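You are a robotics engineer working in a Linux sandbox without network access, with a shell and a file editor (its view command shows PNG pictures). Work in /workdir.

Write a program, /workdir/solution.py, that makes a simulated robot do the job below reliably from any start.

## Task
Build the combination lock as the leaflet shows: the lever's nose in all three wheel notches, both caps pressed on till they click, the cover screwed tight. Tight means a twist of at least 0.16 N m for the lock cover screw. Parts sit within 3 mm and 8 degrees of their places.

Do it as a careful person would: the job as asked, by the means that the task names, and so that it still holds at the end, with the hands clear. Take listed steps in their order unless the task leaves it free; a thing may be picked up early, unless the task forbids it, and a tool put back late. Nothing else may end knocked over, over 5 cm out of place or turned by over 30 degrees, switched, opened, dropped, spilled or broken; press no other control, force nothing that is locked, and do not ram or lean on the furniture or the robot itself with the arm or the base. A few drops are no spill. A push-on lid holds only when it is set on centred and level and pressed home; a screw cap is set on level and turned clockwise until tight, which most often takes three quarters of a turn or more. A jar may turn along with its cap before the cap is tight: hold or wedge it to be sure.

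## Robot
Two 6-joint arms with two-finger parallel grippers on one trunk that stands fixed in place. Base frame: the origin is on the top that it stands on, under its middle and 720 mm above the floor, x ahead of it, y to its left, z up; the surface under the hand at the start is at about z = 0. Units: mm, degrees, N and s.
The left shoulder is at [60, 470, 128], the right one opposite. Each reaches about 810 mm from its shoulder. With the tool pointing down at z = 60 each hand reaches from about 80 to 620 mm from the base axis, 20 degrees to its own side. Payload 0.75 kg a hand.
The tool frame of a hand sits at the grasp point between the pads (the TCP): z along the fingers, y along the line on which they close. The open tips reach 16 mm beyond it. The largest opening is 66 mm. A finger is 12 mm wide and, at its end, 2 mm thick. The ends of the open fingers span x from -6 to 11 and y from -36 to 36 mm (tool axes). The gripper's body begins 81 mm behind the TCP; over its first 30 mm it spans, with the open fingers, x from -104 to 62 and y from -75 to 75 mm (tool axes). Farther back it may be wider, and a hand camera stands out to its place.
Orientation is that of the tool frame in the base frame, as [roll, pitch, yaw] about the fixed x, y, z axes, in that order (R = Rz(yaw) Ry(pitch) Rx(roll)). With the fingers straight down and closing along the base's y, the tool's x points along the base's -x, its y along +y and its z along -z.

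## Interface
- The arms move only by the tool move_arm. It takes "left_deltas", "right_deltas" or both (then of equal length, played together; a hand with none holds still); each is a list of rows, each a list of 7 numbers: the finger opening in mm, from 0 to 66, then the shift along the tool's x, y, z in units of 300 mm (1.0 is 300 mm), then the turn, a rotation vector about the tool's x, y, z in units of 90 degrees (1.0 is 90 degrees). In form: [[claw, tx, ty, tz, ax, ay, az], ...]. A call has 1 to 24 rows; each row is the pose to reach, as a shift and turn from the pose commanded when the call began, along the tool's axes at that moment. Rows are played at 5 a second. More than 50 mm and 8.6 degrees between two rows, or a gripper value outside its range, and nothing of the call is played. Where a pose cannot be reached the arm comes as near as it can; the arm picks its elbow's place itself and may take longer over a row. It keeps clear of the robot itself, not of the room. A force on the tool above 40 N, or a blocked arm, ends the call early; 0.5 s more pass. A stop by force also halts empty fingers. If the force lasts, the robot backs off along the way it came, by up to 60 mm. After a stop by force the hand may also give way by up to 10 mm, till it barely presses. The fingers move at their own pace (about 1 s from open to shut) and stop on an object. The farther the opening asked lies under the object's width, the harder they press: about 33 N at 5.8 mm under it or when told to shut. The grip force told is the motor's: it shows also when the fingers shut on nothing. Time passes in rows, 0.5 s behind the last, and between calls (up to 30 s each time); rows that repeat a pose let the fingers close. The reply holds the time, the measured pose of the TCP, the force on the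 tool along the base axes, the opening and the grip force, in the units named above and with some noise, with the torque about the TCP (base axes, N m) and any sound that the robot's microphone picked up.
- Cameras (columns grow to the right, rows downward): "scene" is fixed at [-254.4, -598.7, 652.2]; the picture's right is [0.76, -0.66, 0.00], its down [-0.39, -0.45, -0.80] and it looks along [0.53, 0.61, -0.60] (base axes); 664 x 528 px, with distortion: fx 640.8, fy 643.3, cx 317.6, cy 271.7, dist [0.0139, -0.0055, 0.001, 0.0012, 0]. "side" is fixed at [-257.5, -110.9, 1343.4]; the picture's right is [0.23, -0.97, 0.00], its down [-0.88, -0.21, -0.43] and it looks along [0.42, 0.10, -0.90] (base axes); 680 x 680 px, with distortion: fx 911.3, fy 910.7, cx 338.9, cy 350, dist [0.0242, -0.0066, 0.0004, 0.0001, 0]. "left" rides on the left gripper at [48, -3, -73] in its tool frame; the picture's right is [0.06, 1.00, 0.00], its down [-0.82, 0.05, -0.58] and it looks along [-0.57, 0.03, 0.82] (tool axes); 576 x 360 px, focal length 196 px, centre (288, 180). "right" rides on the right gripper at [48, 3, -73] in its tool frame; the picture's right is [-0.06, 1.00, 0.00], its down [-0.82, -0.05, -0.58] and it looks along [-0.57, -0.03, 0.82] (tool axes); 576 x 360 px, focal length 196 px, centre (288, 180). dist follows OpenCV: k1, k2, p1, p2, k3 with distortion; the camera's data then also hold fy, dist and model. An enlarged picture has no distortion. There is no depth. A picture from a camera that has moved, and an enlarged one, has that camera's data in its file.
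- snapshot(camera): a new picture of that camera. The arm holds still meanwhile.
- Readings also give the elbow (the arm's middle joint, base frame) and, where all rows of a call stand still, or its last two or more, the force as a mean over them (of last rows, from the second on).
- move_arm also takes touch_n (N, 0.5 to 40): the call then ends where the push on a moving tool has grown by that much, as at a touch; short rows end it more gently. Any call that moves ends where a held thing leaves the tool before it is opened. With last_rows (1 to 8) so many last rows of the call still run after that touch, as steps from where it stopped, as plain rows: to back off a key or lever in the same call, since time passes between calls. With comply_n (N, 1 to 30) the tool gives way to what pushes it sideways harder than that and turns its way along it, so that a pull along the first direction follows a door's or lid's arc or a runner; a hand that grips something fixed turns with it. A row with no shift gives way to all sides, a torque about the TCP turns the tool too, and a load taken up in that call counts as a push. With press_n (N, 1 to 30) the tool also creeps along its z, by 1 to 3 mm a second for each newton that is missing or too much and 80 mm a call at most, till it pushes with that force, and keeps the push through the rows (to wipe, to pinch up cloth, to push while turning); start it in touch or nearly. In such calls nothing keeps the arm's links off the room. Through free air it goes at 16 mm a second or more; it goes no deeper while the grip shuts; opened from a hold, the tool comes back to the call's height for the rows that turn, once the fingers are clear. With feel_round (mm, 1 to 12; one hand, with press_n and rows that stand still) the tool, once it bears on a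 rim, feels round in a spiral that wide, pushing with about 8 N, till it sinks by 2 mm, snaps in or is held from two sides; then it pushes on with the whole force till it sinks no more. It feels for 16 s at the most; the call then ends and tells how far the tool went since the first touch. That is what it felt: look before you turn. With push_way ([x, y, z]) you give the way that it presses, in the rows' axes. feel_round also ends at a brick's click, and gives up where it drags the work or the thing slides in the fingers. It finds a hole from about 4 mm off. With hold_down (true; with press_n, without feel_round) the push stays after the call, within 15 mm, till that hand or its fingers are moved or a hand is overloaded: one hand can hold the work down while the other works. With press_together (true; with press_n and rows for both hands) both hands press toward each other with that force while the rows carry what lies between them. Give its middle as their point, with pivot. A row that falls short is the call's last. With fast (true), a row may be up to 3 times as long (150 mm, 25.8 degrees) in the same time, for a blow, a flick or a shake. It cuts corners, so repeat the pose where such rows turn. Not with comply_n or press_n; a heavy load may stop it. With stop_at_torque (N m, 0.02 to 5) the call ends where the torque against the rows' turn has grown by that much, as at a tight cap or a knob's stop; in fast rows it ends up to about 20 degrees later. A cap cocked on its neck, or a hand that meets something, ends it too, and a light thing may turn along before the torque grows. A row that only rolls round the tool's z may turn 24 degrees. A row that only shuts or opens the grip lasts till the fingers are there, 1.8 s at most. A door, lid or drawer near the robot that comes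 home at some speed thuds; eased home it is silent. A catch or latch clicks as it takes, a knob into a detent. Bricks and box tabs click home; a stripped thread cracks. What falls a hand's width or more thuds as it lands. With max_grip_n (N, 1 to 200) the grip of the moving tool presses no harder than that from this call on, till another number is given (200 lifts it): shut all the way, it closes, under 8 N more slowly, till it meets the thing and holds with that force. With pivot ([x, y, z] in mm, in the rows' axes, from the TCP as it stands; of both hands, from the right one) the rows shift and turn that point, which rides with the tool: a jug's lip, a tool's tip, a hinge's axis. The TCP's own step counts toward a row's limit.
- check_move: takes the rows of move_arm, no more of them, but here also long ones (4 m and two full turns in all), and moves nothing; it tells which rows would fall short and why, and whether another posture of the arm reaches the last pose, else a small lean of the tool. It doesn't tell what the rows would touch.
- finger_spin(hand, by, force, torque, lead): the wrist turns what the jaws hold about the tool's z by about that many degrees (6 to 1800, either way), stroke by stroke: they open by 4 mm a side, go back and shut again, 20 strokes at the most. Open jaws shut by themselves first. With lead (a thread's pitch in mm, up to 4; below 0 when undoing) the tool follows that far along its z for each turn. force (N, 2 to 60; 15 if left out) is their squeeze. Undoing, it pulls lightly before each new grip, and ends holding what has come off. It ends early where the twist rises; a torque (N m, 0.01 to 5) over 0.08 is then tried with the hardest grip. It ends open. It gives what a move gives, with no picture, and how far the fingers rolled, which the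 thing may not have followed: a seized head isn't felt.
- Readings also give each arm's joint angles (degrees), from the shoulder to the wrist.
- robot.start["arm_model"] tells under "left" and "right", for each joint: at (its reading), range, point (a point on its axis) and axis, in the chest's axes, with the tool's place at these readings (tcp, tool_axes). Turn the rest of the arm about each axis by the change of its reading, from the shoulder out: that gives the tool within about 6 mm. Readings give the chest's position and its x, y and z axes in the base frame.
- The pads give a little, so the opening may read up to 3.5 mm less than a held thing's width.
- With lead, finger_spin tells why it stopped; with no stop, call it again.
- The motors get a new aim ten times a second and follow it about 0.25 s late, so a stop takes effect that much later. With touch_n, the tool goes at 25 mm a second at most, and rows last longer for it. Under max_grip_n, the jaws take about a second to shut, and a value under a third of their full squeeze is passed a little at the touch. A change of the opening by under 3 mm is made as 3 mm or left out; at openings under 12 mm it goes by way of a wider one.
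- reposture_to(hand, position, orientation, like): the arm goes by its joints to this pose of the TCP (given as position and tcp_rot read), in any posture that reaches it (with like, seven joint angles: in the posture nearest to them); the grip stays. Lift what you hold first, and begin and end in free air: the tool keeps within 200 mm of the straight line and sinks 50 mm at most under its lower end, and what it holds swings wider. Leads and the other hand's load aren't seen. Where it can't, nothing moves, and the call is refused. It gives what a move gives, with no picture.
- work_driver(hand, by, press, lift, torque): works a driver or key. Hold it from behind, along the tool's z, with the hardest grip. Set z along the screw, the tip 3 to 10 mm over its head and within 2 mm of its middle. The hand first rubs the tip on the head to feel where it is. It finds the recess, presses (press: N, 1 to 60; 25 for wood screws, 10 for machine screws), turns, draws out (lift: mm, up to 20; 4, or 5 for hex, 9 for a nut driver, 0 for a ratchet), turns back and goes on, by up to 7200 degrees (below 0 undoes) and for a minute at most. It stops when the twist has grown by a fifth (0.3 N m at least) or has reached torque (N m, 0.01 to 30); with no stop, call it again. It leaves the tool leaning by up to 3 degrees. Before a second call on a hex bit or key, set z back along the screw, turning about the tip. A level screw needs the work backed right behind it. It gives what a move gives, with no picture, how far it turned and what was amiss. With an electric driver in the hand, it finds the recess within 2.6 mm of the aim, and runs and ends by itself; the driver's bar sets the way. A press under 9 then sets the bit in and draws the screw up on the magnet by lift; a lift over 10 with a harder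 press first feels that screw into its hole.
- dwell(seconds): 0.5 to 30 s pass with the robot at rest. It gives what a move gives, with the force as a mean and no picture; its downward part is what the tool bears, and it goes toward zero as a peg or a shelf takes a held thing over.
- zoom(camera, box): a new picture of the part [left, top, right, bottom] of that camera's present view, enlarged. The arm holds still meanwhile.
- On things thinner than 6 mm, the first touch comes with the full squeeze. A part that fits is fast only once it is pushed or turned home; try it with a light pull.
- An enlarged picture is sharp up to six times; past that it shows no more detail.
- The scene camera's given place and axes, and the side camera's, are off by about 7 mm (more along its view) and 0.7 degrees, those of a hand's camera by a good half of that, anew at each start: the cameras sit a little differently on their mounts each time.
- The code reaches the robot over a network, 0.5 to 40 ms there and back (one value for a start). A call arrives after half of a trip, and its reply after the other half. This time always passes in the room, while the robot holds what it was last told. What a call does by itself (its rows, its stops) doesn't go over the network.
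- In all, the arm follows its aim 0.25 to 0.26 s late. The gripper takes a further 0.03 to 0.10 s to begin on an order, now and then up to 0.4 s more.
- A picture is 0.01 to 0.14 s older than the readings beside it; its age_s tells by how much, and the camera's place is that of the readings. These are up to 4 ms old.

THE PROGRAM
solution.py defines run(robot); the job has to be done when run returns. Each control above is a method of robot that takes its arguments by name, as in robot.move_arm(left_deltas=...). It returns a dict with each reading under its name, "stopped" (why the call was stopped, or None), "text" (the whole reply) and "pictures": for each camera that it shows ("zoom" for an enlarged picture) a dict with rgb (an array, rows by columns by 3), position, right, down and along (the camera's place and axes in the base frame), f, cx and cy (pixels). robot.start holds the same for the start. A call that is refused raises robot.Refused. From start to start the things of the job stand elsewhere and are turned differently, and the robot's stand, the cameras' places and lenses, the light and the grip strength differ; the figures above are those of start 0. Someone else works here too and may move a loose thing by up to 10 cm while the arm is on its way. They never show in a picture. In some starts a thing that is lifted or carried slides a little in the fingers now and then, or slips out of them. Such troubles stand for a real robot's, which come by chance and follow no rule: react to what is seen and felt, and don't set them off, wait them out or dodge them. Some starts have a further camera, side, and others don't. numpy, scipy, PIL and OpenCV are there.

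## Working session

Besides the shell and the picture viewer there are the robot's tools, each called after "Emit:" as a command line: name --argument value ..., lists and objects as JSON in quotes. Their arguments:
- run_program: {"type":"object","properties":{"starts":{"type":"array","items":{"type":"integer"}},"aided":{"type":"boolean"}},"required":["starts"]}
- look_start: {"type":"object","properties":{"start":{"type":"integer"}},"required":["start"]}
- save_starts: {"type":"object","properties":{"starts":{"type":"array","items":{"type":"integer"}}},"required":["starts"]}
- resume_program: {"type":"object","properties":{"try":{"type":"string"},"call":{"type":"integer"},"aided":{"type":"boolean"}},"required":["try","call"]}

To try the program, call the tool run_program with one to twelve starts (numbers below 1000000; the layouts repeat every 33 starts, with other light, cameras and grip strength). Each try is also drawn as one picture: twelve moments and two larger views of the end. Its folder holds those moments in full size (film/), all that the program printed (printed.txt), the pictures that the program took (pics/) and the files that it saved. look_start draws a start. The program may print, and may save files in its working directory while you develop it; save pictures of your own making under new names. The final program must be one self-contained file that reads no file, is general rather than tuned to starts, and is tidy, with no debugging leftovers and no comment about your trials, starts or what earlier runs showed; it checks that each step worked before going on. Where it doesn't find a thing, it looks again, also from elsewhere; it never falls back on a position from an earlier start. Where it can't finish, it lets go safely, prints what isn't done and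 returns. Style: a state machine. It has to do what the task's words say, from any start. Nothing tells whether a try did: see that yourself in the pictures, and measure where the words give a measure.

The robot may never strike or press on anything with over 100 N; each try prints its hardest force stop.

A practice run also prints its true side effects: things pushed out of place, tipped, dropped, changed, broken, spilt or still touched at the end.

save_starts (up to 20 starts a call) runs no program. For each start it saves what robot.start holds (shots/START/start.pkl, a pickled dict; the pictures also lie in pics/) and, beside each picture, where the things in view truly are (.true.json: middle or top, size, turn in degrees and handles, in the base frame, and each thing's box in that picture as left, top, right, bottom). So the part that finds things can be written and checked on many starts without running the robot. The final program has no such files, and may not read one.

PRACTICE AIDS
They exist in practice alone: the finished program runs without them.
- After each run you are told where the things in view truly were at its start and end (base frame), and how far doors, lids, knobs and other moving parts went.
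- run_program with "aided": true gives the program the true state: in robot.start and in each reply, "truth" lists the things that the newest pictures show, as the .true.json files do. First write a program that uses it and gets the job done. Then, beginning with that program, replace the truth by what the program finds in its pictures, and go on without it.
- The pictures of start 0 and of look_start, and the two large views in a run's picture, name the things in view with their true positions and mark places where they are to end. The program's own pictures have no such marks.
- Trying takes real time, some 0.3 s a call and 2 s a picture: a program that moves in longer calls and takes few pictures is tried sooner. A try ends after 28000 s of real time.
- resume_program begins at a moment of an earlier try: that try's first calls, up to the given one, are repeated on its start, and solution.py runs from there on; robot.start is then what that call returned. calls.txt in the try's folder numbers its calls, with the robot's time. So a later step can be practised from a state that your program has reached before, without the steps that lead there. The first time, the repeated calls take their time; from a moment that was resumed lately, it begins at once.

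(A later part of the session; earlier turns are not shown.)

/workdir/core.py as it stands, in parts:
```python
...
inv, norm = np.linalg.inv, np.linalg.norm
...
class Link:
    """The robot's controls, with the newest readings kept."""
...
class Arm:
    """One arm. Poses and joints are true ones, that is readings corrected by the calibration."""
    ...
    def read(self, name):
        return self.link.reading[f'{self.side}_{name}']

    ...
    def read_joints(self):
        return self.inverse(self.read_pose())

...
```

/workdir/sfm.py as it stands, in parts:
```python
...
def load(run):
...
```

Emit:
run_program --starts '[0,1,3,7,8,9,11,13,16,19,20,22]' --aided true

```text
start 0: the program ran to its end; ended at 316 s after 251 calls; force stops 0; side effects: none; picture: runs/008_start0/film.png
truly, at the start (base frame, mm): brass lock wheel middle [409.0, 357.0, 21.0], turned -58.0 degrees; wheel spacer middle [490.0, 366.0, 20.0], turned -93.0 degrees; steel lock wheel middle [320.0, 271.0, 21.0], turned -153.0 degrees; wheel spacer middle [487.0, 308.0, 20.0], turned -93.0 degrees; copper lock wheel middle [324.0, 361.0, 21.0], turned -23.0 degrees; wheel spacer middle [484.0, 250.0, 20.0], turned -93.0 degrees; drive disc middle [405.0, 267.0, 21.0], turned -93.0 degrees; lock bolt middle [150.0, -320.0, 18.0], turned -67.0 degrees; lock lever middle [143.0, 115.0, 12.0], turned -61.0 degrees; relock spring middle [377.0, -324.0, 8.0], turned -1.0 degrees; relock plunger middle [394.0, -52.0, 11.0], turned 170.0 degrees; lock cover middle [437.0, 51.0, 39.0], turned 79.0 degrees; post cap middle [161.0, 56.0, 6.0], turned 44.0 degrees; lever cap middle [167.0, -217.0, 6.0], turned -114.0 degrees; lock cover screw middle [192.0, -88.0,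 4.0], turned 26.0 degrees; lock cover screw middle [98.0, -219.0, 4.0], turned -57.0 degrees
truly, at the end (base frame, mm): brass lock wheel middle [409.0, 357.0, 21.0], turned -58.0 degrees; wheel spacer middle [490.0, 366.0, 20.0], turned -93.0 degrees; steel lock wheel middle [320.0, 271.0, 21.0], turned -153.0 degrees; wheel spacer middle [487.0, 308.0, 20.0], turned -93.0 degrees; copper lock wheel middle [324.0, 361.0, 21.0], turned -23.0 degrees; wheel spacer middle [484.0, 250.0, 20.0], turned -93.0 degrees; drive disc middle [405.0, 267.0, 21.0], turned -93.0 degrees; lock bolt middle [150.0, -320.0, 18.0], turned -67.0 degrees; lock lever middle [143.0, 115.0, 12.0], turned -61.0 degrees; relock spring middle [377.0, -324.0, 8.0], turned -1.0 degrees; relock plunger middle [394.0, -52.0, 11.0], turned 170.0 degrees; lock cover middle [437.0, 51.0, 39.0], turned 79.0 degrees; post cap middle [161.0, 56.0, 6.0], turned 44.0 degrees; lever cap middle [167.0, -217.0, 6.0], turned -114.0 degrees; lock cover screw middle [192.0, -88.0, 4.0], turned 26.0 degrees; lock cover screw middle [98.0, -219.0, 4.0], turned -57.0 degrees

start 1: the program ran to its end; ended at 308 s after 252 calls; force stops 0; side effects: none; picture: runs/008_start1/film.png
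truly, at the start (base frame, mm): brass lock wheel middle [272.0, 343.0, 21.0], turned -41.0 degrees; wheel spacer middle [347.0, 374.0, 20.0], turned -76.0 degrees; steel lock wheel middle [211.0, 235.0, 21.0], turned -136.0 degrees; wheel spacer middle [361.0, 318.0, 20.0], turned -76.0 degrees; copper lock wheel middle [190.0, 322.0, 21.0], turned -6.0 degrees; wheel spacer middle [375.0, 261.0, 20.0], turned -76.0 degrees; drive disc middle [294.0, 255.0, 21.0], turned -76.0 degrees; lock bolt middle [129.0, -258.0, 18.0], turned 92.0 degrees; lock lever middle [181.0, -56.0, 12.0], turned -133.0 degrees; relock spring middle [400.0, -54.0, 8.0], turned -169.0 degrees; relock plunger middle [231.0, -204.0, 21.0], turned -144.0 degrees; lock cover middle [426.0, 54.0, 39.0], turned -108.0 degrees; post cap middle [351.0, -84.0, 10.0], turned 4.0 degrees; lever cap middle [384.0, -167.0, 16.0], turned -7.0 degrees; lock cover screw middle [183.0, -181.0, 4.0], turned -41.0 degrees; lock cover screw middle [130.0, -4.0, 4.0], turned 30.0 degrees
truly, at the end (base frame, mm): brass lock wheel middle [272.0, 343.0, 21.0], turned -41.0 degrees; wheel spacer middle [347.0, 374.0, 20.0], turned -76.0 degrees; steel lock wheel middle [211.0, 235.0, 21.0], turned -136.0 degrees; wheel spacer middle [361.0, 318.0, 20.0], turned -76.0 degrees; copper lock wheel middle [190.0, 322.0, 21.0], turned -6.0 degrees; wheel spacer middle [375.0, 261.0, 20.0], turned -76.0 degrees; drive disc middle [294.0, 255.0, 21.0], turned -76.0 degrees; lock bolt middle [129.0, -258.0, 18.0], turned 92.0 degrees; lock lever middle [181.0, -56.0, 12.0], turned -133.0 degrees; relock spring middle [400.0, -54.0, 8.0], turned -169.0 degrees; relock plunger middle [231.0, -204.0, 21.0], turned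 -144.0 degrees; lock cover middle [426.0, 54.0, 39.0], turned -108.0 degrees; post cap middle [351.0, -84.0, 10.0], turned 4.0 degrees; lever cap middle [384.0, -167.0, 16.0], turned -7.0 degrees; lock cover screw middle [183.0, -181.0, 4.0], turned -41.0 degrees; lock cover screw middle [130.0, -4.0, 4.0], turned 30.0 degrees

start 3: the program ran to its end; ended at 312 s after 251 calls; force stops 0; side effects: none; picture: runs/008_start3/film.png
truly, at the start (base frame, mm): brass lock wheel middle [372.0, 366.0, 21.0], turned -48.0 degrees; wheel spacer middle [450.0, 388.0, 20.0], turned -83.0 degrees; steel lock wheel middle [299.0, 266.0, 21.0], turned -143.0 degrees; wheel spacer middle [457.0, 331.0, 20.0], turned -83.0 degrees; copper lock wheel middle [287.0, 355.0, 21.0], turned -13.0 degrees; wheel spacer middle [464.0, 273.0, 20.0], turned -83.0 degrees; drive disc middle [383.0, 276.0, 21.0], turned -83.0 degrees; lock bolt middle [500.0, -217.0, 18.0], turned 144.0 degrees; lock lever middle [268.0, -260.0, 22.0], turned -71.0 degrees; relock spring middle [389.0, -146.0, 6.0], turned 90.0 degrees; relock plunger middle [502.0, -74.0, 11.0], turned 180.0 degrees; lock cover middle [437.0, 114.0, 39.0], turned 152.0 degrees; post cap middle [103.0, -64.0, 6.0], turned 91.0 degrees; lever cap middle [133.0, -176.0, 6.0], turned 14.0 degrees; lock cover screw middle [386.0, -29.0, 4.0], turned 41.0 degrees; lock cover screw middle [104.0, -9.0, 4.0], turned 131.0 degrees
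truly, at the end (base frame, mm): brass lock wheel middle [372.0, 366.0, 21.0], turned -48.0 degrees; wheel spacer middle [450.0, 388.0, 20.0], turned -83.0 degrees; steel lock wheel middle [299.0, 266.0, 21.0], turned -143.0 degrees; wheel spacer middle [457.0, 331.0, 20.0], turned -83.0 degrees; copper lock wheel middle [287.0, 355.0, 21.0], turned -13.0 degrees; wheel spacer middle [464.0, 273.0, 20.0], turned -83.0 degrees; drive disc middle [383.0, 276.0, 21.0], turned -83.0 degrees; lock bolt middle [500.0, -217.0, 18.0], turned 144.0 degrees; lock lever middle [268.0, -260.0, 22.0], turned -71.0 degrees; relock spring middle [389.0, -146.0, 6.0], turned 90.0 degrees; relock plunger middle [502.0, -74.0, 11.0], turned 180.0 degrees; lock cover middle [437.0, 114.0, 39.0], turned 152.0 degrees; post cap middle [103.0, -64.0, 6.0], turned 91.0 degrees; lever cap middle [133.0, -176.0, 6.0], turned 14.0 degrees; lock cover screw middle [386.0, -29.0, 4.0], turned 41.0 degrees; lock cover screw middle [104.0, -9.0, 4.0], turned 131.0 degrees

start 7: the program ran to its end; ended at 318 s after 251 calls; force stops 0; side effects: none; picture: runs/008_start7/film.png
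truly, at the start (base frame, mm): brass lock wheel middle [301.0, 446.0, 21.0], turned -48.0 degrees; wheel spacer middle [379.0, 469.0, 20.0], turned -83.0 degrees; steel lock wheel middle [229.0, 346.0, 21.0], turned -143.0 degrees; wheel spacer middle [386.0, 412.0, 20.0], turned -83.0 degrees; copper lock wheel middle [217.0, 435.0, 21.0], turned -13.0 degrees; wheel spacer middle [394.0, 354.0, 20.0], turned -83.0 degrees; drive disc middle [313.0, 357.0, 21.0], turned -83.0 degrees; lock bolt middle [89.0, -35.0, 18.0], turned -87.0 degrees; lock lever middle [82.0, 82.0, 12.0], turned -29.0 degrees; relock spring middle [120.0, 195.0, 8.0], turned 145.0 degrees; relock plunger middle [154.0, 33.0, 11.0], turned 83.0 degrees; lock cover middle [432.0, 196.0, 39.0], turned 105.0 degrees; post cap middle [341.0, -50.0, 16.0], turned 62.0 degrees; lever cap middle [219.0, -215.0, 6.0], turned -70.0 degrees; lock cover screw middle [141.0, -236.0, 4.0], turned -62.0 degrees; lock cover screw middle [92.0, 139.0, 4.0], turned 47.0 degrees
truly, at the end (base frame, mm): brass lock wheel middle [301.0, 446.0, 21.0], turned -48.0 degrees; wheel spacer middle [379.0, 469.0, 20.0], turned -83.0 degrees; steel lock wheel middle [229.0, 346.0, 21.0], turned -143.0 degrees; wheel spacer middle [386.0, 412.0, 20.0], turned -83.0 degrees; copper lock wheel middle [217.0, 435.0, 21.0], turned -13.0 degrees; wheel spacer middle [394.0, 354.0, 20.0], turned -83.0 degrees; drive disc middle [313.0, 357.0, 21.0], turned -83.0 degrees; lock bolt middle [89.0, -35.0, 18.0], turned -87.0 degrees; lock lever middle [82.0, 82.0, 12.0], turned -29.0 degrees; relock spring middle [120.0, 195.0, 8.0], turned 145.0 degrees; relock plunger middle [154.0, 33.0, 11.0], turned 83.0 degrees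; lock cover middle [432.0, 196.0, 39.0], turned 105.0 degrees; post cap middle [341.0, -50.0, 16.0], turned 62.0 degrees; lever cap middle [219.0, -215.0, 6.0], turned -70.0 degrees; lock cover screw middle [141.0, -236.0, 4.0], turned -62.0 degrees; lock cover screw middle [92.0, 139.0, 4.0], turned 47.0 degrees

start 8: the program ran to its end; ended at 312 s after 251 calls; force stops 0; side effects: none; picture: runs/008_start8/film.png
truly, at the start (base frame, mm): brass lock wheel middle [303.0, 341.0, 21.0], turned -51.0 degrees; wheel spacer middle [382.0, 359.0, 20.0], turned -86.0 degrees; steel lock wheel middle [224.0, 245.0, 21.0], turned -146.0 degrees; wheel spacer middle [386.0, 301.0, 20.0], turned -86.0 degrees; copper lock wheel middle [218.0, 335.0, 21.0], turned -16.0 degrees; wheel spacer middle [390.0, 243.0, 20.0], turned -86.0 degrees; drive disc middle [309.0, 251.0, 21.0], turned -86.0 degrees; lock bolt middle [151.0, -102.0, 26.0], turned -38.0 degrees; lock lever middle [87.0, 110.0, 12.0], turned -111.0 degrees; relock spring middle [152.0, -254.0, 6.0], turned -84.0 degrees; relock plunger middle [375.0, 169.0, 11.0], turned 46.0 degrees; lock cover middle [387.0, 72.0, 39.0], turned 178.0 degrees; post cap middle [157.0, -315.0, 6.0], turned -82.0 degrees; lever cap middle [28.0, -97.0, 6.0], turned -143.0 degrees; lock cover screw middle [319.0, -38.0, 4.0], turned -45.0 degrees; lock cover screw middle [337.0, -88.0, 4.0], turned -16.0 degrees
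truly, at the end (base frame, mm): brass lock wheel middle [303.0, 341.0, 21.0], turned -51.0 degrees; wheel spacer middle [382.0, 359.0, 20.0], turned -86.0 degrees; steel lock wheel middle [224.0, 245.0, 21.0], turned -146.0 degrees; wheel spacer middle [386.0, 301.0, 20.0], turned -86.0 degrees; copper lock wheel middle [218.0, 335.0, 21.0], turned -16.0 degrees; wheel spacer middle [390.0, 243.0, 20.0], turned -86.0 degrees; drive disc middle [309.0, 251.0, 21.0], turned -86.0 degrees; lock bolt middle [151.0, -102.0, 26.0], turned -38.0 degrees; lock lever middle [87.0, 110.0, 12.0], turned -111.0 degrees; relock spring middle [152.0, -254.0, 6.0], turned -84.0 degrees; relock plunger middle [375.0, 169.0, 11.0], turned 46.0 degrees; lock cover middle [387.0, 72.0, 39.0], turned 178.0 degrees; post cap middle [157.0, -315.0, 6.0], turned -82.0 degrees; lever cap middle [28.0, -97.0, 6.0], turned -143.0 degrees; lock cover screw middle [319.0, -38.0, 4.0], turned -45.0 degrees; lock cover screw middle [337.0, -88.0, 4.0], turned -16.0 degrees

start 9: the program ran to its end; ended at 303 s after 251 calls; force stops 0; side effects: none; picture: runs/008_start9/film.png
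truly, at the start (base frame, mm): brass lock wheel middle [381.0, 347.0, 21.0], turned -62.0 degrees; wheel spacer middle [462.0, 349.0, 20.0], turned -97.0 degrees; steel lock wheel middle [285.0, 268.0, 21.0], turned -157.0 degrees; wheel spacer middle [454.0, 291.0, 20.0], turned -97.0 degrees; copper lock wheel middle [296.0, 358.0, 21.0], turned -27.0 degrees; wheel spacer middle [447.0, 234.0, 20.0], turned -97.0 degrees; drive disc middle [369.0, 257.0, 21.0], turned -97.0 degrees; lock bolt middle [223.0, -161.0, 28.0], turned 106.0 degrees; lock lever middle [203.0, -279.0, 9.0], turned 124.0 degrees; relock spring middle [328.0, -238.0, 18.0], turned 31.0 degrees; relock plunger middle [179.0, 9.0, 11.0], turned 142.0 degrees; lock cover middle [441.0, 79.0, 39.0], turned -131.0 degrees; post cap middle [136.0, -142.0, 6.0], turned 140.0 degrees; lever cap middle [369.0, -31.0, 6.0], turned -57.0 degrees; lock cover screw middle [491.0, -121.0, 4.0], turned -122.0 degrees; lock cover screw middle [219.0, -340.0, 4.0], turned -7.0 degrees
truly, at the end (base frame, mm): brass lock wheel middle [381.0, 347.0, 21.0], turned -62.0 degrees; wheel spacer middle [462.0, 349.0, 20.0], turned -97.0 degrees; steel lock wheel middle [285.0, 268.0, 21.0], turned -157.0 degrees; wheel spacer middle [454.0, 291.0, 20.0], turned -97.0 degrees; copper lock wheel middle [296.0, 358.0, 21.0], turned -27.0 degrees; drive disc middle [369.0, 257.0, 21.0], turned -97.0 degrees; lock bolt middle [223.0, -161.0, 28.0], turned 106.0 degrees; lock lever middle [203.0, -279.0, 9.0], turned 124.0 degrees; relock spring middle [328.0, -238.0, 18.0], turned 31.0 degrees; relock plunger middle [179.0, 9.0, 11.0], turned 142.0 degrees; lock cover middle [441.0, 79.0, 39.0], turned -131.0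 degrees; post cap middle [136.0, -142.0, 6.0], turned 140.0 degrees; lever cap middle [369.0, -31.0, 6.0], turned -57.0 degrees; lock cover screw middle [491.0, -121.0, 4.0], turned -122.0 degrees; lock cover screw middle [219.0, -340.0, 4.0], turned -7.0 degrees; lock plate middle [278.0, 50.0, 41.0], turned -90.0 degrees

start 11: the program ran to its end; ended at 310 s after 252 calls; force stops 0; side effects: none; picture: runs/008_start11/film.png
truly, at the start (base frame, mm): brass lock wheel middle [216.0, 330.0, 21.0], turned -46.0 degrees; wheel spacer middle [293.0, 355.0, 20.0], turned -81.0 degrees; steel lock wheel middle [145.0, 229.0, 21.0], turned -141.0 degrees; wheel spacer middle [302.0, 298.0, 20.0], turned -81.0 degrees; copper lock wheel middle [132.0, 318.0, 21.0], turned -11.0 degrees; wheel spacer middle [310.0, 240.0, 20.0], turned -81.0 degrees; drive disc middle [229.0, 241.0, 21.0], turned -81.0 degrees; lock bolt middle [303.0, -124.0, 28.0], turned 83.0 degrees; lock lever middle [158.0, -156.0, 12.0], turned 146.0 degrees; relock spring middle [342.0, -198.0, 18.0], turned 9.0 degrees; relock plunger middle [364.0, -245.0, 21.0], turned 7.0 degrees; lock cover middle [416.0, 130.0, 39.0], turned -93.0 degrees; post cap middle [227.0, -259.0, 16.0], turned -142.0 degrees; lever cap middle [432.0, -20.0, 6.0], turned 54.0 degrees; lock cover screw middle [167.0, 139.0, 4.0], turned -83.0 degrees; lock cover screw middle [503.0, -226.0, 4.0], turned 73.0 degrees
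truly, at the end (base frame, mm): brass lock wheel middle [216.0, 330.0, 21.0], turned -46.0 degrees; wheel spacer middle [293.0, 355.0, 20.0], turned -81.0 degrees; steel lock wheel middle [145.0, 229.0, 21.0], turned -141.0 degrees; wheel spacer middle [302.0, 298.0, 20.0], turned -81.0 degrees; copper lock wheel middle [132.0, 318.0, 21.0], turned -11.0 degrees; wheel spacer middle [310.0, 240.0, 20.0], turned -81.0 degrees; drive disc middle [229.0, 241.0, 21.0], turned -81.0 degrees; lock bolt middle [303.0, -124.0, 28.0], turned 83.0 degrees; lock lever middle [158.0, -156.0, 12.0], turned 146.0 degrees; relock spring middle [342.0, -198.0, 18.0], turned 9.0 degrees; relock plunger middle [364.0, -245.0, 21.0], turned 7.0 degrees; lock cover middle [416.0, 130.0, 39.0], turned -93.0 degrees; post cap middle [227.0, -259.0, 16.0], turned -142.0 degrees; lever cap middle [432.0, -20.0, 6.0], turned 54.0 degrees; lock cover screw middle [167.0, 139.0, 4.0], turned -83.0 degrees; lock cover screw middle [503.0, -226.0, 4.0], turned 73.0 degrees

start 13: the program ran to its end; ended at 326 s after 254 calls; force stops 0; side effects: none; picture: runs/008_start13/film.png
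truly, at the start (base frame, mm): brass lock wheel middle [233.0, 338.0, 21.0], turned -26.0 degrees; wheel spacer middle [298.0, 387.0, 20.0], turned -61.0 degrees; steel lock wheel middle [202.0, 218.0, 21.0], turned -121.0 degrees; wheel spacer middle [325.0, 336.0, 20.0], turned -61.0 degrees; copper lock wheel middle [159.0, 297.0, 21.0], turned 9.0 degrees; wheel spacer middle [353.0, 285.0, 20.0], turned -61.0 degrees; drive disc middle [277.0, 259.0, 21.0], turned -61.0 degrees; lock bolt middle [131.0, -233.0, 18.0], turned 120.0 degrees; lock lever middle [107.0, -14.0, 12.0], turned 15.0 degrees; relock spring middle [170.0, -1.0, 8.0], turned 68.0 degrees; relock plunger middle [367.0, -155.0, 21.0], turned 106.0 degrees; lock cover middle [455.0, 92.0, 39.0], turned 88.0 degrees; post cap middle [136.0, 62.0, 6.0], turned 92.0 degrees; lever cap middle [378.0, -40.0, 6.0], turned -28.0 degrees; lock cover screw middle [157.0, -149.0, 4.0], turned 58.0 degrees; lock cover screw middle [320.0, -163.0, 14.0], turned 68.0 degrees
truly, at the end (base frame, mm): brass lock wheel middle [233.0, 338.0, 21.0], turned -26.0 degrees; wheel spacer middle [298.0, 387.0, 20.0], turned -61.0 degrees; steel lock wheel middle [202.0, 218.0, 21.0], turned -121.0 degrees; wheel spacer middle [325.0, 336.0, 20.0], turned -61.0 degrees; copper lock wheel middle [159.0, 297.0, 21.0], turned 9.0 degrees; wheel spacer middle [353.0, 285.0, 20.0], turned -61.0 degrees; drive disc middle [277.0, 259.0, 21.0], turned -61.0 degrees; lock bolt middle [131.0, -233.0, 18.0], turned 120.0 degrees; lock lever middle [107.0, -14.0, 12.0], turned 15.0 degrees; relock spring middle [170.0, -1.0, 8.0], turned 68.0 degrees; relock plunger middle [367.0, -155.0, 21.0], turned 106.0 degrees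; lock cover middle [455.0, 92.0, 39.0], turned 88.0 degrees; post cap middle [136.0, 62.0, 6.0], turned 92.0 degrees; lever cap middle [378.0, -40.0, 6.0], turned -28.0 degrees; lock cover screw middle [157.0, -149.0, 4.0], turned 58.0 degrees; lock cover screw middle [320.0, -163.0, 14.0], turned 68.0 degrees

start 16: the program ran to its end; ended at 312 s after 251 calls; force stops 0; side effects: none; picture: runs/008_start16/film.png
truly, at the start (base frame, mm): brass lock wheel middle [280.0, 567.0, 21.0], turned -30.0 degrees; wheel spacer middle [347.0, 613.0, 20.0], turned -65.0 degrees; steel lock wheel middle [242.0, 450.0, 21.0], turned -125.0 degrees; wheel spacer middle [372.0, 561.0, 20.0], turned -65.0 degrees; copper lock wheel middle [203.0, 531.0, 21.0], turned 5.0 degrees; wheel spacer middle [397.0, 509.0, 20.0], turned -65.0 degrees; drive disc middle [319.0, 486.0, 21.0], turned -65.0 degrees; lock bolt middle [255.0, -39.0, 28.0], turned 168.0 degrees; lock lever middle [40.0, 181.0, 12.0], turned 72.0 degrees; relock spring middle [157.0, -111.0, 8.0], turned 37.0 degrees; relock plunger middle [155.0, 295.0, 11.0], turned 21.0 degrees; lock cover middle [419.0, 300.0, 39.0], turned -79.0 degrees; post cap middle [164.0, -67.0, 6.0], turned 78.0 degrees; lever cap middle [383.0, 18.0, 8.0], turned 90.0 degrees; lock cover screw middle [91.0, 121.0, 4.0], turned 72.0 degrees; lock cover screw middle [308.0, -111.0, 4.0], turned -115.0 degrees
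truly, at the end (base frame, mm): brass lock wheel middle [280.0, 567.0, 21.0], turned -30.0 degrees; wheel spacer middle [347.0, 613.0, 20.0], turned -65.0 degrees; steel lock wheel middle [242.0, 450.0, 21.0], turned -125.0 degrees; wheel spacer middle [372.0, 561.0, 20.0], turned -65.0 degrees; copper lock wheel middle [203.0, 531.0, 21.0], turned 5.0 degrees; wheel spacer middle [397.0, 509.0, 20.0], turned -65.0 degrees; drive disc middle [319.0, 486.0, 21.0], turned -65.0 degrees; lock bolt middle [255.0, -39.0, 28.0], turned 168.0 degrees; lock lever middle [40.0, 181.0, 12.0], turned 72.0 degrees; relock spring middle [157.0, -111.0, 8.0], turned 37.0 degrees; relock plunger middle [155.0, 295.0, 11.0], turned 21.0 degrees; lock cover middle [419.0, 300.0, 39.0], turned -79.0 degrees; post cap middle [164.0, -67.0, 6.0], turned 78.0 degrees; lever cap middle [383.0, 18.0, 8.0], turned 90.0 degrees; lock cover screw middle [91.0, 121.0, 4.0], turned 72.0 degrees; lock cover screw middle [308.0, -111.0, 4.0], turned -115.0 degrees

start 19: the program ran to its end; ended at 309 s after 252 calls; force stops 0; side effects: none; picture: runs/008_start19/film.png
truly, at the start (base frame, mm): brass lock wheel middle [288.0, 348.0, 21.0], turned -46.0 degrees; wheel spacer middle [365.0, 374.0, 20.0], turned -81.0 degrees; steel lock wheel middle [220.0, 245.0, 21.0], turned -141.0 degrees; wheel spacer middle [375.0, 317.0, 20.0], turned -81.0 degrees; copper lock wheel middle [205.0, 334.0, 21.0], turned -11.0 degrees; wheel spacer middle [384.0, 259.0, 20.0], turned -81.0 degrees; drive disc middle [303.0, 259.0, 21.0], turned -81.0 degrees; lock bolt middle [56.0, -218.0, 18.0], turned 50.0 degrees; lock lever middle [421.0, -298.0, 12.0], turned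 -36.0 degrees; relock spring middle [484.0, -89.0, 8.0], turned -157.0 degrees; relock plunger middle [176.0, -162.0, 7.0], turned 92.0 degrees; lock cover middle [435.0, 85.0, 39.0], turned -66.0 degrees; post cap middle [285.0, -111.0, 16.0], turned -58.0 degrees; lever cap middle [89.0, -23.0, 6.0], turned -70.0 degrees; lock cover screw middle [325.0, -63.0, 8.0], turned 81.0 degrees; lock cover screw middle [493.0, -255.0, 4.0], turned 59.0 degrees
truly, at the end (base frame, mm): brass lock wheel middle [288.0, 348.0, 21.0], turned -46.0 degrees; wheel spacer middle [365.0, 374.0, 20.0], turned -81.0 degrees; steel lock wheel middle [220.0, 245.0, 21.0], turned -141.0 degrees; wheel spacer middle [375.0, 317.0, 20.0], turned -81.0 degrees; copper lock wheel middle [205.0, 334.0, 21.0], turned -11.0 degrees; wheel spacer middle [384.0, 259.0, 20.0], turned -81.0 degrees; drive disc middle [303.0, 259.0, 21.0], turned -81.0 degrees; lock bolt middle [56.0, -218.0, 18.0], turned 50.0 degrees; lock lever middle [421.0, -298.0, 12.0], turned -36.0 degrees; relock spring middle [484.0, -89.0, 8.0], turned -157.0 degrees; relock plunger middle [176.0, -162.0, 7.0], turned 92.0 degrees; lock cover middle [435.0, 85.0, 39.0], turned -66.0 degrees; post cap middle [285.0, -111.0, 16.0], turned -58.0 degrees; lever cap middle [89.0, -23.0, 6.0], turned -70.0 degrees; lock cover screw middle [325.0, -63.0, 8.0], turned 81.0 degrees; lock cover screw middle [493.0, -255.0, 4.0], turned 59.0 degrees

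start 20: the program ran to its end; ended at 312 s after 251 calls; force stops 0; side effects: none; picture: runs/008_start20/film.png
truly, at the start (base frame, mm): brass lock wheel middle [281.0, 345.0, 21.0], turned -85.0 degrees; wheel spacer middle [357.0, 316.0, 20.0], turned -120.0 degrees; steel lock wheel middle [163.0, 309.0, 21.0], turned -180.0 degrees; wheel spacer middle [328.0, 266.0, 20.0], turned -120.0 degrees; copper lock wheel middle [207.0, 387.0, 21.0], turned -50.0 degrees; wheel spacer middle [300.0, 215.0, 20.0], turned -120.0 degrees; drive disc middle [237.0, 266.0, 21.0], turned -120.0 degrees; lock bolt middle [272.0, -222.0, 28.0], turned 36.0 degrees; lock lever middle [163.0, 17.0, 12.0], turned 67.0 degrees; relock spring middle [106.0, -262.0, 8.0], turned 99.0 degrees; relock plunger middle [156.0, -223.0, 11.0], turned -140.0 degrees; lock cover middle [458.0, 118.0, 39.0], turned -92.0 degrees; post cap middle [338.0, -63.0, 6.0], turned -36.0 degrees; lever cap middle [314.0, -308.0, 6.0], turned 101.0 degrees; lock cover screw middle [375.0, 11.0, 4.0], turned 38.0 degrees; lock cover screw middle [237.0, -279.0, 14.0], turned 166.0 degrees
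truly, at the end (base frame, mm): brass lock wheel middle [281.0, 345.0, 21.0], turned -85.0 degrees; wheel spacer middle [357.0, 316.0, 20.0], turned -120.0 degrees; steel lock wheel middle [163.0, 309.0, 21.0], turned -180.0 degrees; wheel spacer middle [328.0, 266.0, 20.0], turned -120.0 degrees; copper lock wheel middle [207.0, 387.0, 21.0], turned -50.0 degrees; wheel spacer middle [300.0, 215.0, 20.0], turned -120.0 degrees; drive disc middle [237.0, 266.0, 21.0], turned -120.0 degrees; lock bolt middle [272.0, -222.0, 28.0], turned 36.0 degrees; lock lever middle [163.0, 17.0, 12.0], turned 67.0 degrees; relock spring middle [106.0, -262.0, 8.0], turned 99.0 degrees; relock plunger middle [156.0, -223.0, 11.0], turned -140.0 degrees; lock cover middle [458.0, 118.0, 39.0], turned -92.0 degrees; post cap middle [338.0, -63.0, 6.0], turned -36.0 degrees; lever cap middle [314.0, -308.0, 6.0], turned 101.0 degrees; lock cover screw middle [375.0, 11.0, 4.0], turned 38.0 degrees; lock cover screw middle [237.0, -279.0, 14.0], turned 166.0 degrees

start 22: the program ran to its end; ended at 315 s after 252 calls; force stops 0; side effects: none; picture: runs/008_start22/film.png
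truly, at the start (base frame, mm): brass lock wheel middle [264.0, 371.0, 21.0], turned -45.0 degrees; wheel spacer middle [341.0, 397.0, 20.0], turned -80.0 degrees; steel lock wheel middle [196.0, 267.0, 21.0], turned -140.0 degrees; wheel spacer middle [351.0, 340.0, 20.0], turned -80.0 degrees; copper lock wheel middle [180.0, 356.0, 21.0], turned -10.0 degrees; wheel spacer middle [361.0, 283.0, 20.0], turned -80.0 degrees; drive disc middle [280.0, 282.0, 21.0], turned -80.0 degrees; lock bolt middle [304.0, -265.0, 27.0], turned -94.0 degrees; lock lever middle [247.0, -270.0, 17.0], turned 85.0 degrees; relock spring middle [233.0, -172.0, 18.0], turned 128.0 degrees; relock plunger middle [124.0, -10.0, 11.0], turned 77.0 degrees; lock cover middle [416.0, 108.0, 39.0], turned -90.0 degrees; post cap middle [107.0, -286.0, 6.0], turned -22.0 degrees; lever cap middle [419.0, 13.0, 6.0], turned 17.0 degrees; lock cover screw middle [143.0, -174.0, 4.0], turned -138.0 degrees; lock cover screw middle [95.0, -135.0, 4.0], turned -12.0 degrees
truly, at the end (base frame, mm): brass lock wheel middle [264.0, 371.0, 21.0], turned -45.0 degrees; wheel spacer middle [341.0, 397.0, 20.0], turned -80.0 degrees; steel lock wheel middle [196.0, 267.0, 21.0], turned -140.0 degrees; wheel spacer middle [351.0, 340.0, 20.0], turned -80.0 degrees; copper lock wheel middle [180.0, 356.0, 21.0], turned -10.0 degrees; wheel spacer middle [361.0, 283.0, 20.0], turned -80.0 degrees; drive disc middle [280.0, 282.0, 21.0], turned -80.0 degrees; lock bolt middle [304.0, -265.0, 27.0], turned -94.0 degrees; lock lever middle [247.0, -270.0, 17.0], turned 85.0 degrees; relock spring middle [233.0, -172.0, 18.0], turned 128.0 degrees; relock plunger middle [124.0, -10.0, 11.0], turned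 77.0 degrees; lock cover middle [416.0, 108.0, 39.0], turned -90.0 degrees; post cap middle [107.0, -286.0, 6.0], turned -22.0 degrees; lever cap middle [419.0, 13.0, 6.0], turned 17.0 degrees; lock cover screw middle [143.0, -174.0, 4.0], turned -138.0 degrees; lock cover screw middle [95.0, -135.0, 4.0], turned -12.0 degrees
```

```bash
cd /workdir; sed -n '1,60p' /tmp/mon.txt | awk 'NR%20<6' | cut -c1-130 | head -24; pkill -f 'seq 200'; python3 - <<'EOF'
import pickle,glob,numpy as np
np.set_printoptions(precision=2,suppress=True,linewidth=200)
O=[o for f in glob.glob('runs/008_*/settle.pkl') for o in pickle.load(open(f,'rb'))]
for kind,n in(('ilc',5),('wrist',3),('push',3)):
  for sel,name in ((lambda t:t%2==0,'fast'),(lambda t:t%2==1,'slow')) if kind=='ilc' else ((lambda t:t<4,'ilc'),(lambda t:t>=4,'wrist')):
    for it in range(n):
        S=[o for o in O if o[0]==kind and o[2]==it and sel(o[1])]
        if not S: continue
        e=np.array([o[3] for o in S]); p=np.array([o[4] for o in S]); r=np.linalg.norm(p[:,:2],axis=1)
        print(kind,name,it,'q',e.mean(0),e.std(0),'p',p.mean(0),p.std(0),'r50/90',np.percentile(r,[50,90]))
EOF
```

```text
bash: line 47: setsid: command not found
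ilc fast 0 q [ 0.05 -0.06  0.01  0.06 -0.01  0.01] [0.16 0.2  0.23 0.17 0.22 0.21] p [-0.51 -0.24  0.35] [0.95 0.79 1.05] r50/90 [1.11 2.15]
ilc fast 1 q [-0.03 -0.02  0.05 -0.02 -0.08 -0.01] [0.16 0.16 0.25 0.19 0.24 0.22] p [ 0.31  0.09 -0.09] [0.95 0.79 0.99] r50/90 [1.1  1.77]
ilc fast 2 q [-0.   -0.03  0.03  0.   -0.04  0.02] [0.16 0.18 0.26 0.15 0.22 0.22] p [-0.01 -0.02  0.07] [0.97 0.91 0.94] r50/90 [0.92 2.04]
ilc fast 3 q [ 0.03  0.03 -0.02 -0.02 -0.01  0.02] [0.14 0.19 0.29 0.14 0.24 0.22] p [-0.08 -0.19 -0.07] [0.7  0.97 1.03] r50/90 [1.1 1.7]
ilc fast 4 q [-0.01  0.01 -0.03 -0.01  0.02 -0.03] [0.13 0.18 0.27 0.14 0.21 0.19] p [0.12 0.   0.09] [0.94 0.7  0.8 ] r50/90 [0.85 1.93]
ilc slow 0 q [-0.03  0.06 -0.05 -0.04  0.08  0.04] [0.13 0.19 0.27 0.16 0.21 0.25] p [ 0.28  0.18 -0.2 ] [0.99 0.81 0.99] r50/90 [1.17 1.78]
ilc slow 1 q [ 0.01 -0.03  0.06 -0.   -0.06 -0.  ] [0.12 0.16 0.26 0.22 0.25 0.22] p [-0.12  0.03 -0.11] [0.8  0.69 0.82] r50/90 [0.8  1.73]
ilc slow 2 q [-0.01 -0.01 -0.01  0.02 -0.02 -0.05] [0.09 0.14 0.23 0.19 0.23 0.18] p [ 0.08 -0.1   0.1 ] [0.58 0.57 0.67] r50/90 [0.65 1.4 ]
ilc slow 3 q [ 0.   -0.    0.06 -0.03 -0.04  0.01] [0.11 0.13 0.2  0.15 0.18 0.2 ] p [ 0.01  0.16 -0.26] [0.73 0.53 0.74] r50/90 [0.63 1.37]
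ilc slow 4 q [ 0.   -0.   -0.03  0.03  0.02 -0.02] [0.09 0.13 0.17 0.15 0.19 0.18] p [-0.07 -0.09  0.16] [0.52 0.5  0.7 ] r50/90 [0.56 1.08]
wrist wrist 0 q [ 0.04  0.11  0.15 -0.02  0.07  0.17] [0.11 0.14 0.2  0.22 0.31 0.16] p [-0.67  0.71 -1.56] [0.47 0.76 0.9 ] r50/90 [1.23 1.89]
wrist wrist 1 q [ 0.07  0.17  0.2  -0.09 -0.18  0.21] [0.11 0.12 0.19 0.29 0.29 0.13] p [-0.3   0.15 -2.24] [0.54 0.7  0.85] r50/90 [0.84 1.4 ]
wrist wrist 2 q [ 0.08  0.2   0.23 -0.14 -0.28  0.23] [0.09 0.12 0.19 0.3  0.31 0.12] p [-0.18  0.   -2.63] [0.57 0.63 0.85] r50/90 [0.77 1.34]
push ilc 0 q [ 0.03  0.23  0.43  0.05 -0.58  0.04] [0.09 0.11 0.15 0.12 0.19 0.15] p [-0.3  -0.15 -3.84] [0.71 0.49 0.67] r50/90 [0.65 1.6 ]
push ilc 1 q [ 0.04  0.41  0.96  0.06 -1.32  0.06] [0.08 0.16 0.24 0.13 0.22 0.15] p [-0.41 -0.25 -7.79] [0.65 0.53 0.71] r50/90 [0.74 1.59]
push ilc 2 q [ 0.05  0.62  1.45  0.06 -2.01  0.06] [0.08 0.14 0.23 0.12 0.23 0.15] p [ -0.43  -0.3  -11.77] [0.56 0.63 0.68] r50/90 [0.83 1.62]
push wrist 0 q [ 0.08  0.27  0.48 -0.09 -0.99  0.23] [0.1  0.13 0.19 0.31 0.3  0.12] p [ 0.35 -1.23 -4.45] [0.6  0.87 1.09] r50/90 [1.31 2.49]
push wrist 1 q [ 0.09  0.42  0.95 -0.09 -1.69  0.23] [0.1  0.14 0.21 0.3  0.32 0.13] p [ 0.37 -1.42 -7.91] [0.66 1.01 0.77] r50/90 [1.48 2.87]
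push wrist 2 q [ 0.09  0.61  1.44 -0.08 -2.39  0.23] [0.1  0.18 0.24 0.3  0.32 0.13] p [  0.37  -1.51 -11.79] [0.68 1.05 0.71] r50/90 [1.53 3.01]
```

```bash
cd /workdir; python3 - <<'EOF'
from core import *
import pickle,glob
np.set_printoptions(precision=3,suppress=True,linewidth=200)
L=pickle.load(open('runs/008_start0/log.pkl','rb'))
class R: start=L[0][2]
link=Link(R); a=Arm(link,'left'); b=Arm(link,'right')
D=[];P=[];Q=[]
for n,kw,r in L[130:]:
    if 'left_position' in r:
        link.reading=r; D.append(a.read_joints()-np.delete(a.read('joint angles'),2)); P.append(np.r_[b.read('position'),b.read('tcp_rot')]); Q.append(np.delete(b.read('joint angles'),2))
print('IK-joint',np.mean(D,0),np.std(D,0))
P=np.array(P); P[:,3:]%=360; print('idle arm pose',np.std(np.diff(P,axis=0),0)/2**.5, 'joints',np.std(np.diff(Q,axis=0),0)/2**.5)
print(P[::12]); print(np.array(Q)[20:32])
print(L[140][2]['text'][:900])
EOF
```

```text
IK-joint [-0.     0.003  0.008  0.011 -0.04   0.038] [0.035 0.037 0.052 0.044 0.057 0.045]
idle arm pose [0.027 0.023 0.019 0.    0.006 0.013] joints [0.009 0.011 0.011 0.    0.    0.009]
[[ 297.6 -382.4  232.4  180.1    0.3  199.8]
 [ 297.1 -382.8  232.1  180.1    0.3  199.7]
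 [ 296.6 -383.2  232.1  180.1    0.3  199.6]
 [ 296.5 -383.4  232.1  180.1    0.3  199.6]
 [ 296.7 -383.6  232.2  180.1    0.3  199.5]
 [ 296.7 -383.7  232.3  180.1    0.3  199.5]
 [ 296.6 -383.7  232.4  180.1    0.4  199.5]
 [ 296.6 -383.8  232.4  180.1    0.4  199.4]
 [ 296.6 -383.8  232.5  180.1    0.4  199.4]
 [ 296.6 -383.8  232.5  180.1    0.4  199.4]
 [ 296.6 -383.8  232.5  180.1    0.4  199.4]]
[[ 20.3 -20.3 110.   -0.1  90.1   0.5]
 [ 20.3 -20.4 110.   -0.1  90.1   0.5]
 [ 20.2 -20.4 110.   -0.1  90.1   0.6]
 [ 20.2 -20.4 110.   -0.1  90.1   0.6]
 [ 20.2 -20.4 110.   -0.1  90.1   0.6]
 [ 20.2 -20.4 110.   -0.1  90.1   0.6]
 [ 20.2 -20.4 110.   -0.1  90.1   0.6]
 [ 20.2 -20.4 110.   -0.1  90.1   0.6]
 [ 20.2 -20.4 110.   -0.1  90.1   0.6]
 [ 20.2 -20.4 110.   -0.1  90.1   0.6]
 [ 20.2 -20.4 110.   -0.1  90.1   0.6]
 [ 20.2 -20.4 110.   -0.1  90.1   0.6]]
t: 187.6
left_position: [285.9, 60.0, 125.0]
left_tcp_rot: [-179.8, -0.2, 63.6]
left_wrist_force: [1.4, -1.7, 3.3]
left_torque: [0.11, -0.01, -0.01]
left_grip_width: 66.0
left_grip_force: 0.0
left_joint angles: [61.2, 23.4, 0.0, 77.1, -0.1, 79.7, -55.2]
left_elbow: [144.2, 318.0, 380.2]
right_position: [297.2, -382.7, 232.1]
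right_tcp_rot: [-179.9, 0.3, -160.3]
right_wrist_force: [3.3, 1.1, 1.7]
right_torque: [0.04, 0.0, 0.06]
right_grip_width: 66.0
right_grip_force: 0.0
right_joint angles: [20.3, -20.3, 0.0, 109.9, -0.1, 90.1, 0.5]
right_elbow: [15.1, -487.2, 430.1]
left joints allow a turn about the tool's z of: [120.0, -230.0]
chest position: [-0.1, 0.0, 128.1]
chest axes: [[1.0, 0.0, 0.0], [0.0, 1.0, 0.0], [0.0, 0.0, 1.0]]
```

```bash
cd /workdir; python3 - <<'EOF'
import pickle,glob,numpy as np
np.set_printoptions(precision=2,suppress=True,linewidth=200)
O=[o for f in sorted(glob.glob('runs/008_*/settle.pkl')) for o in pickle.load(open(f,'rb'))]
S=[o for o in O if o[0]=='ilc' and o[2]>=2 and o[1]%2==1]
e=np.array([o[3] for o in S]); print(np.corrcoef(e.T))
for f in sorted(glob.glob('runs/008_*/settle.pkl')):
    S=[o for o in pickle.load(open(f,'rb')) if o[0]=='ilc' and o[2]>=2 and o[1]%2==1]
    print(f[9:16],np.std([o[3] for o in S],0),np.std([o[4] for o in S],0))
for o in O[8:16]+O[24:32]: print(o)
EOF
```

```text
[[ 1.    0.1  -0.09 -0.53  0.19  0.62]
 [ 0.1   1.   -0.74  0.1   0.62  0.1 ]
 [-0.09 -0.74  1.   -0.07 -0.85 -0.07]
 [-0.53  0.1  -0.07  1.    0.04 -0.34]
 [ 0.19  0.62 -0.85  0.04  1.    0.1 ]
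 [ 0.62  0.1  -0.07 -0.34  0.1   1.  ]]
start0/ [0.15 0.08 0.14 0.16 0.21 0.18] [0.76 0.59 0.75]
start1/ [0.08 0.13 0.17 0.14 0.27 0.17] [0.71 0.45 0.7 ]
start11 [0.06 0.11 0.24 0.14 0.27 0.16] [0.54 0.44 0.8 ]
start13 [0.11 0.18 0.24 0.25 0.22 0.16] [0.82 0.63 0.75]
start16 [0.09 0.14 0.16 0.1  0.16 0.24] [0.74 0.41 0.5 ]
start19 [0.11 0.21 0.3  0.22 0.19 0.14] [0.52 0.92 0.74]
start20 [0.11 0.12 0.17 0.18 0.17 0.24] [0.45 0.35 0.66]
start22 [0.09 0.09 0.14 0.12 0.16 0.19] [0.48 0.33 0.56]
start3/ [0.08 0.14 0.19 0.13 0.13 0.15] [0.48 0.55 0.76]
start7/ [0.09 0.12 0.18 0.11 0.21 0.2 ] [0.5  0.51 0.66]
start8/ [0.06 0.07 0.23 0.12 0.21 0.16] [0.33 0.46 0.93]
start9/ [0.1  0.13 0.14 0.15 0.16 0.18] [0.78 0.48 0.63]
('ilc', 1, 0, array([-0.1 , -0.26,  0.35,  0.14, -0.14, -0.05]), array([-0.32,  1.17,  0.2 ]))
('ilc', 1, 1, array([ 0.32, -0.18,  0.03, -0.19,  0.07,  0.13]), array([-1.72, -0.53,  1.2 ]))
('ilc', 1, 2, array([-0.12, -0.1 ,  0.08, -0.14, -0.15, -0.11]), array([1.28, 0.57, 0.4 ]))
('ilc', 1, 3, array([-0.15, -0.11,  0.24,  0.  , -0.13, -0.08]), array([ 0.68,  1.17, -0.4 ]))
('ilc', 1, 4, array([ 0.19,  0.1 ,  0.03,  0.04, -0.22,  0.25]), array([-1.02, -1.33, -0.9 ]))
('push', 1, 0, array([ 0.19,  0.15,  0.48,  0.04, -0.72,  0.26]), array([-1.22, -1.03, -3.6 ]))
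('push', 1, 1, array([ 0.14,  0.25,  1.2 ,  0.14, -1.5 ,  0.19]), array([-1.52, -0.43, -8.  ]))
('push', 1, 2, array([ 0.2 ,  0.4 ,  1.58,  0.04, -2.08,  0.26]), array([ -1.52,  -0.63, -11.1 ]))
('ilc', 3, 0, array([ 0.08,  0.16,  0.26,  0.17, -0.16,  0.31]), array([-1.3 , -0.13, -2.5 ]))
('ilc', 3, 1, array([-0.03, -0.03, -0.07, -0.  ,  0.1 , -0.16]), array([0.2 , 0.17, 0.6 ]))
('ilc', 3, 2, array([-0.01, -0.12,  0.22, -0.2 , -0.21,  0.  ]), array([ 0.5 ,  0.67, -0.2 ]))
('ilc', 3, 3, array([ 0.03, -0.04,  0.19, -0.14, -0.18,  0.13]), array([ 0.1 ,  0.37, -0.7 ]))
('ilc', 3, 4, array([-0.05, -0.02, -0.23,  0.06,  0.33,  0.01]), array([0.1 , 0.17, 1.3 ]))
('push', 3, 0, array([-0.04,  0.19,  0.33,  0.06, -0.43,  0.02]), array([ 0.1 ,  0.07, -3.1 ]))
('push', 3, 1, array([-0.04,  0.38,  1.01,  0.06, -1.3 ,  0.12]), array([ 0.  ,  0.17, -8.  ]))
('push', 3, 2, array([-0.04,  0.53,  1.7 ,  0.06, -2.15,  0.12]), array([ -0.2 ,   0.47, -12.7 ]))
```

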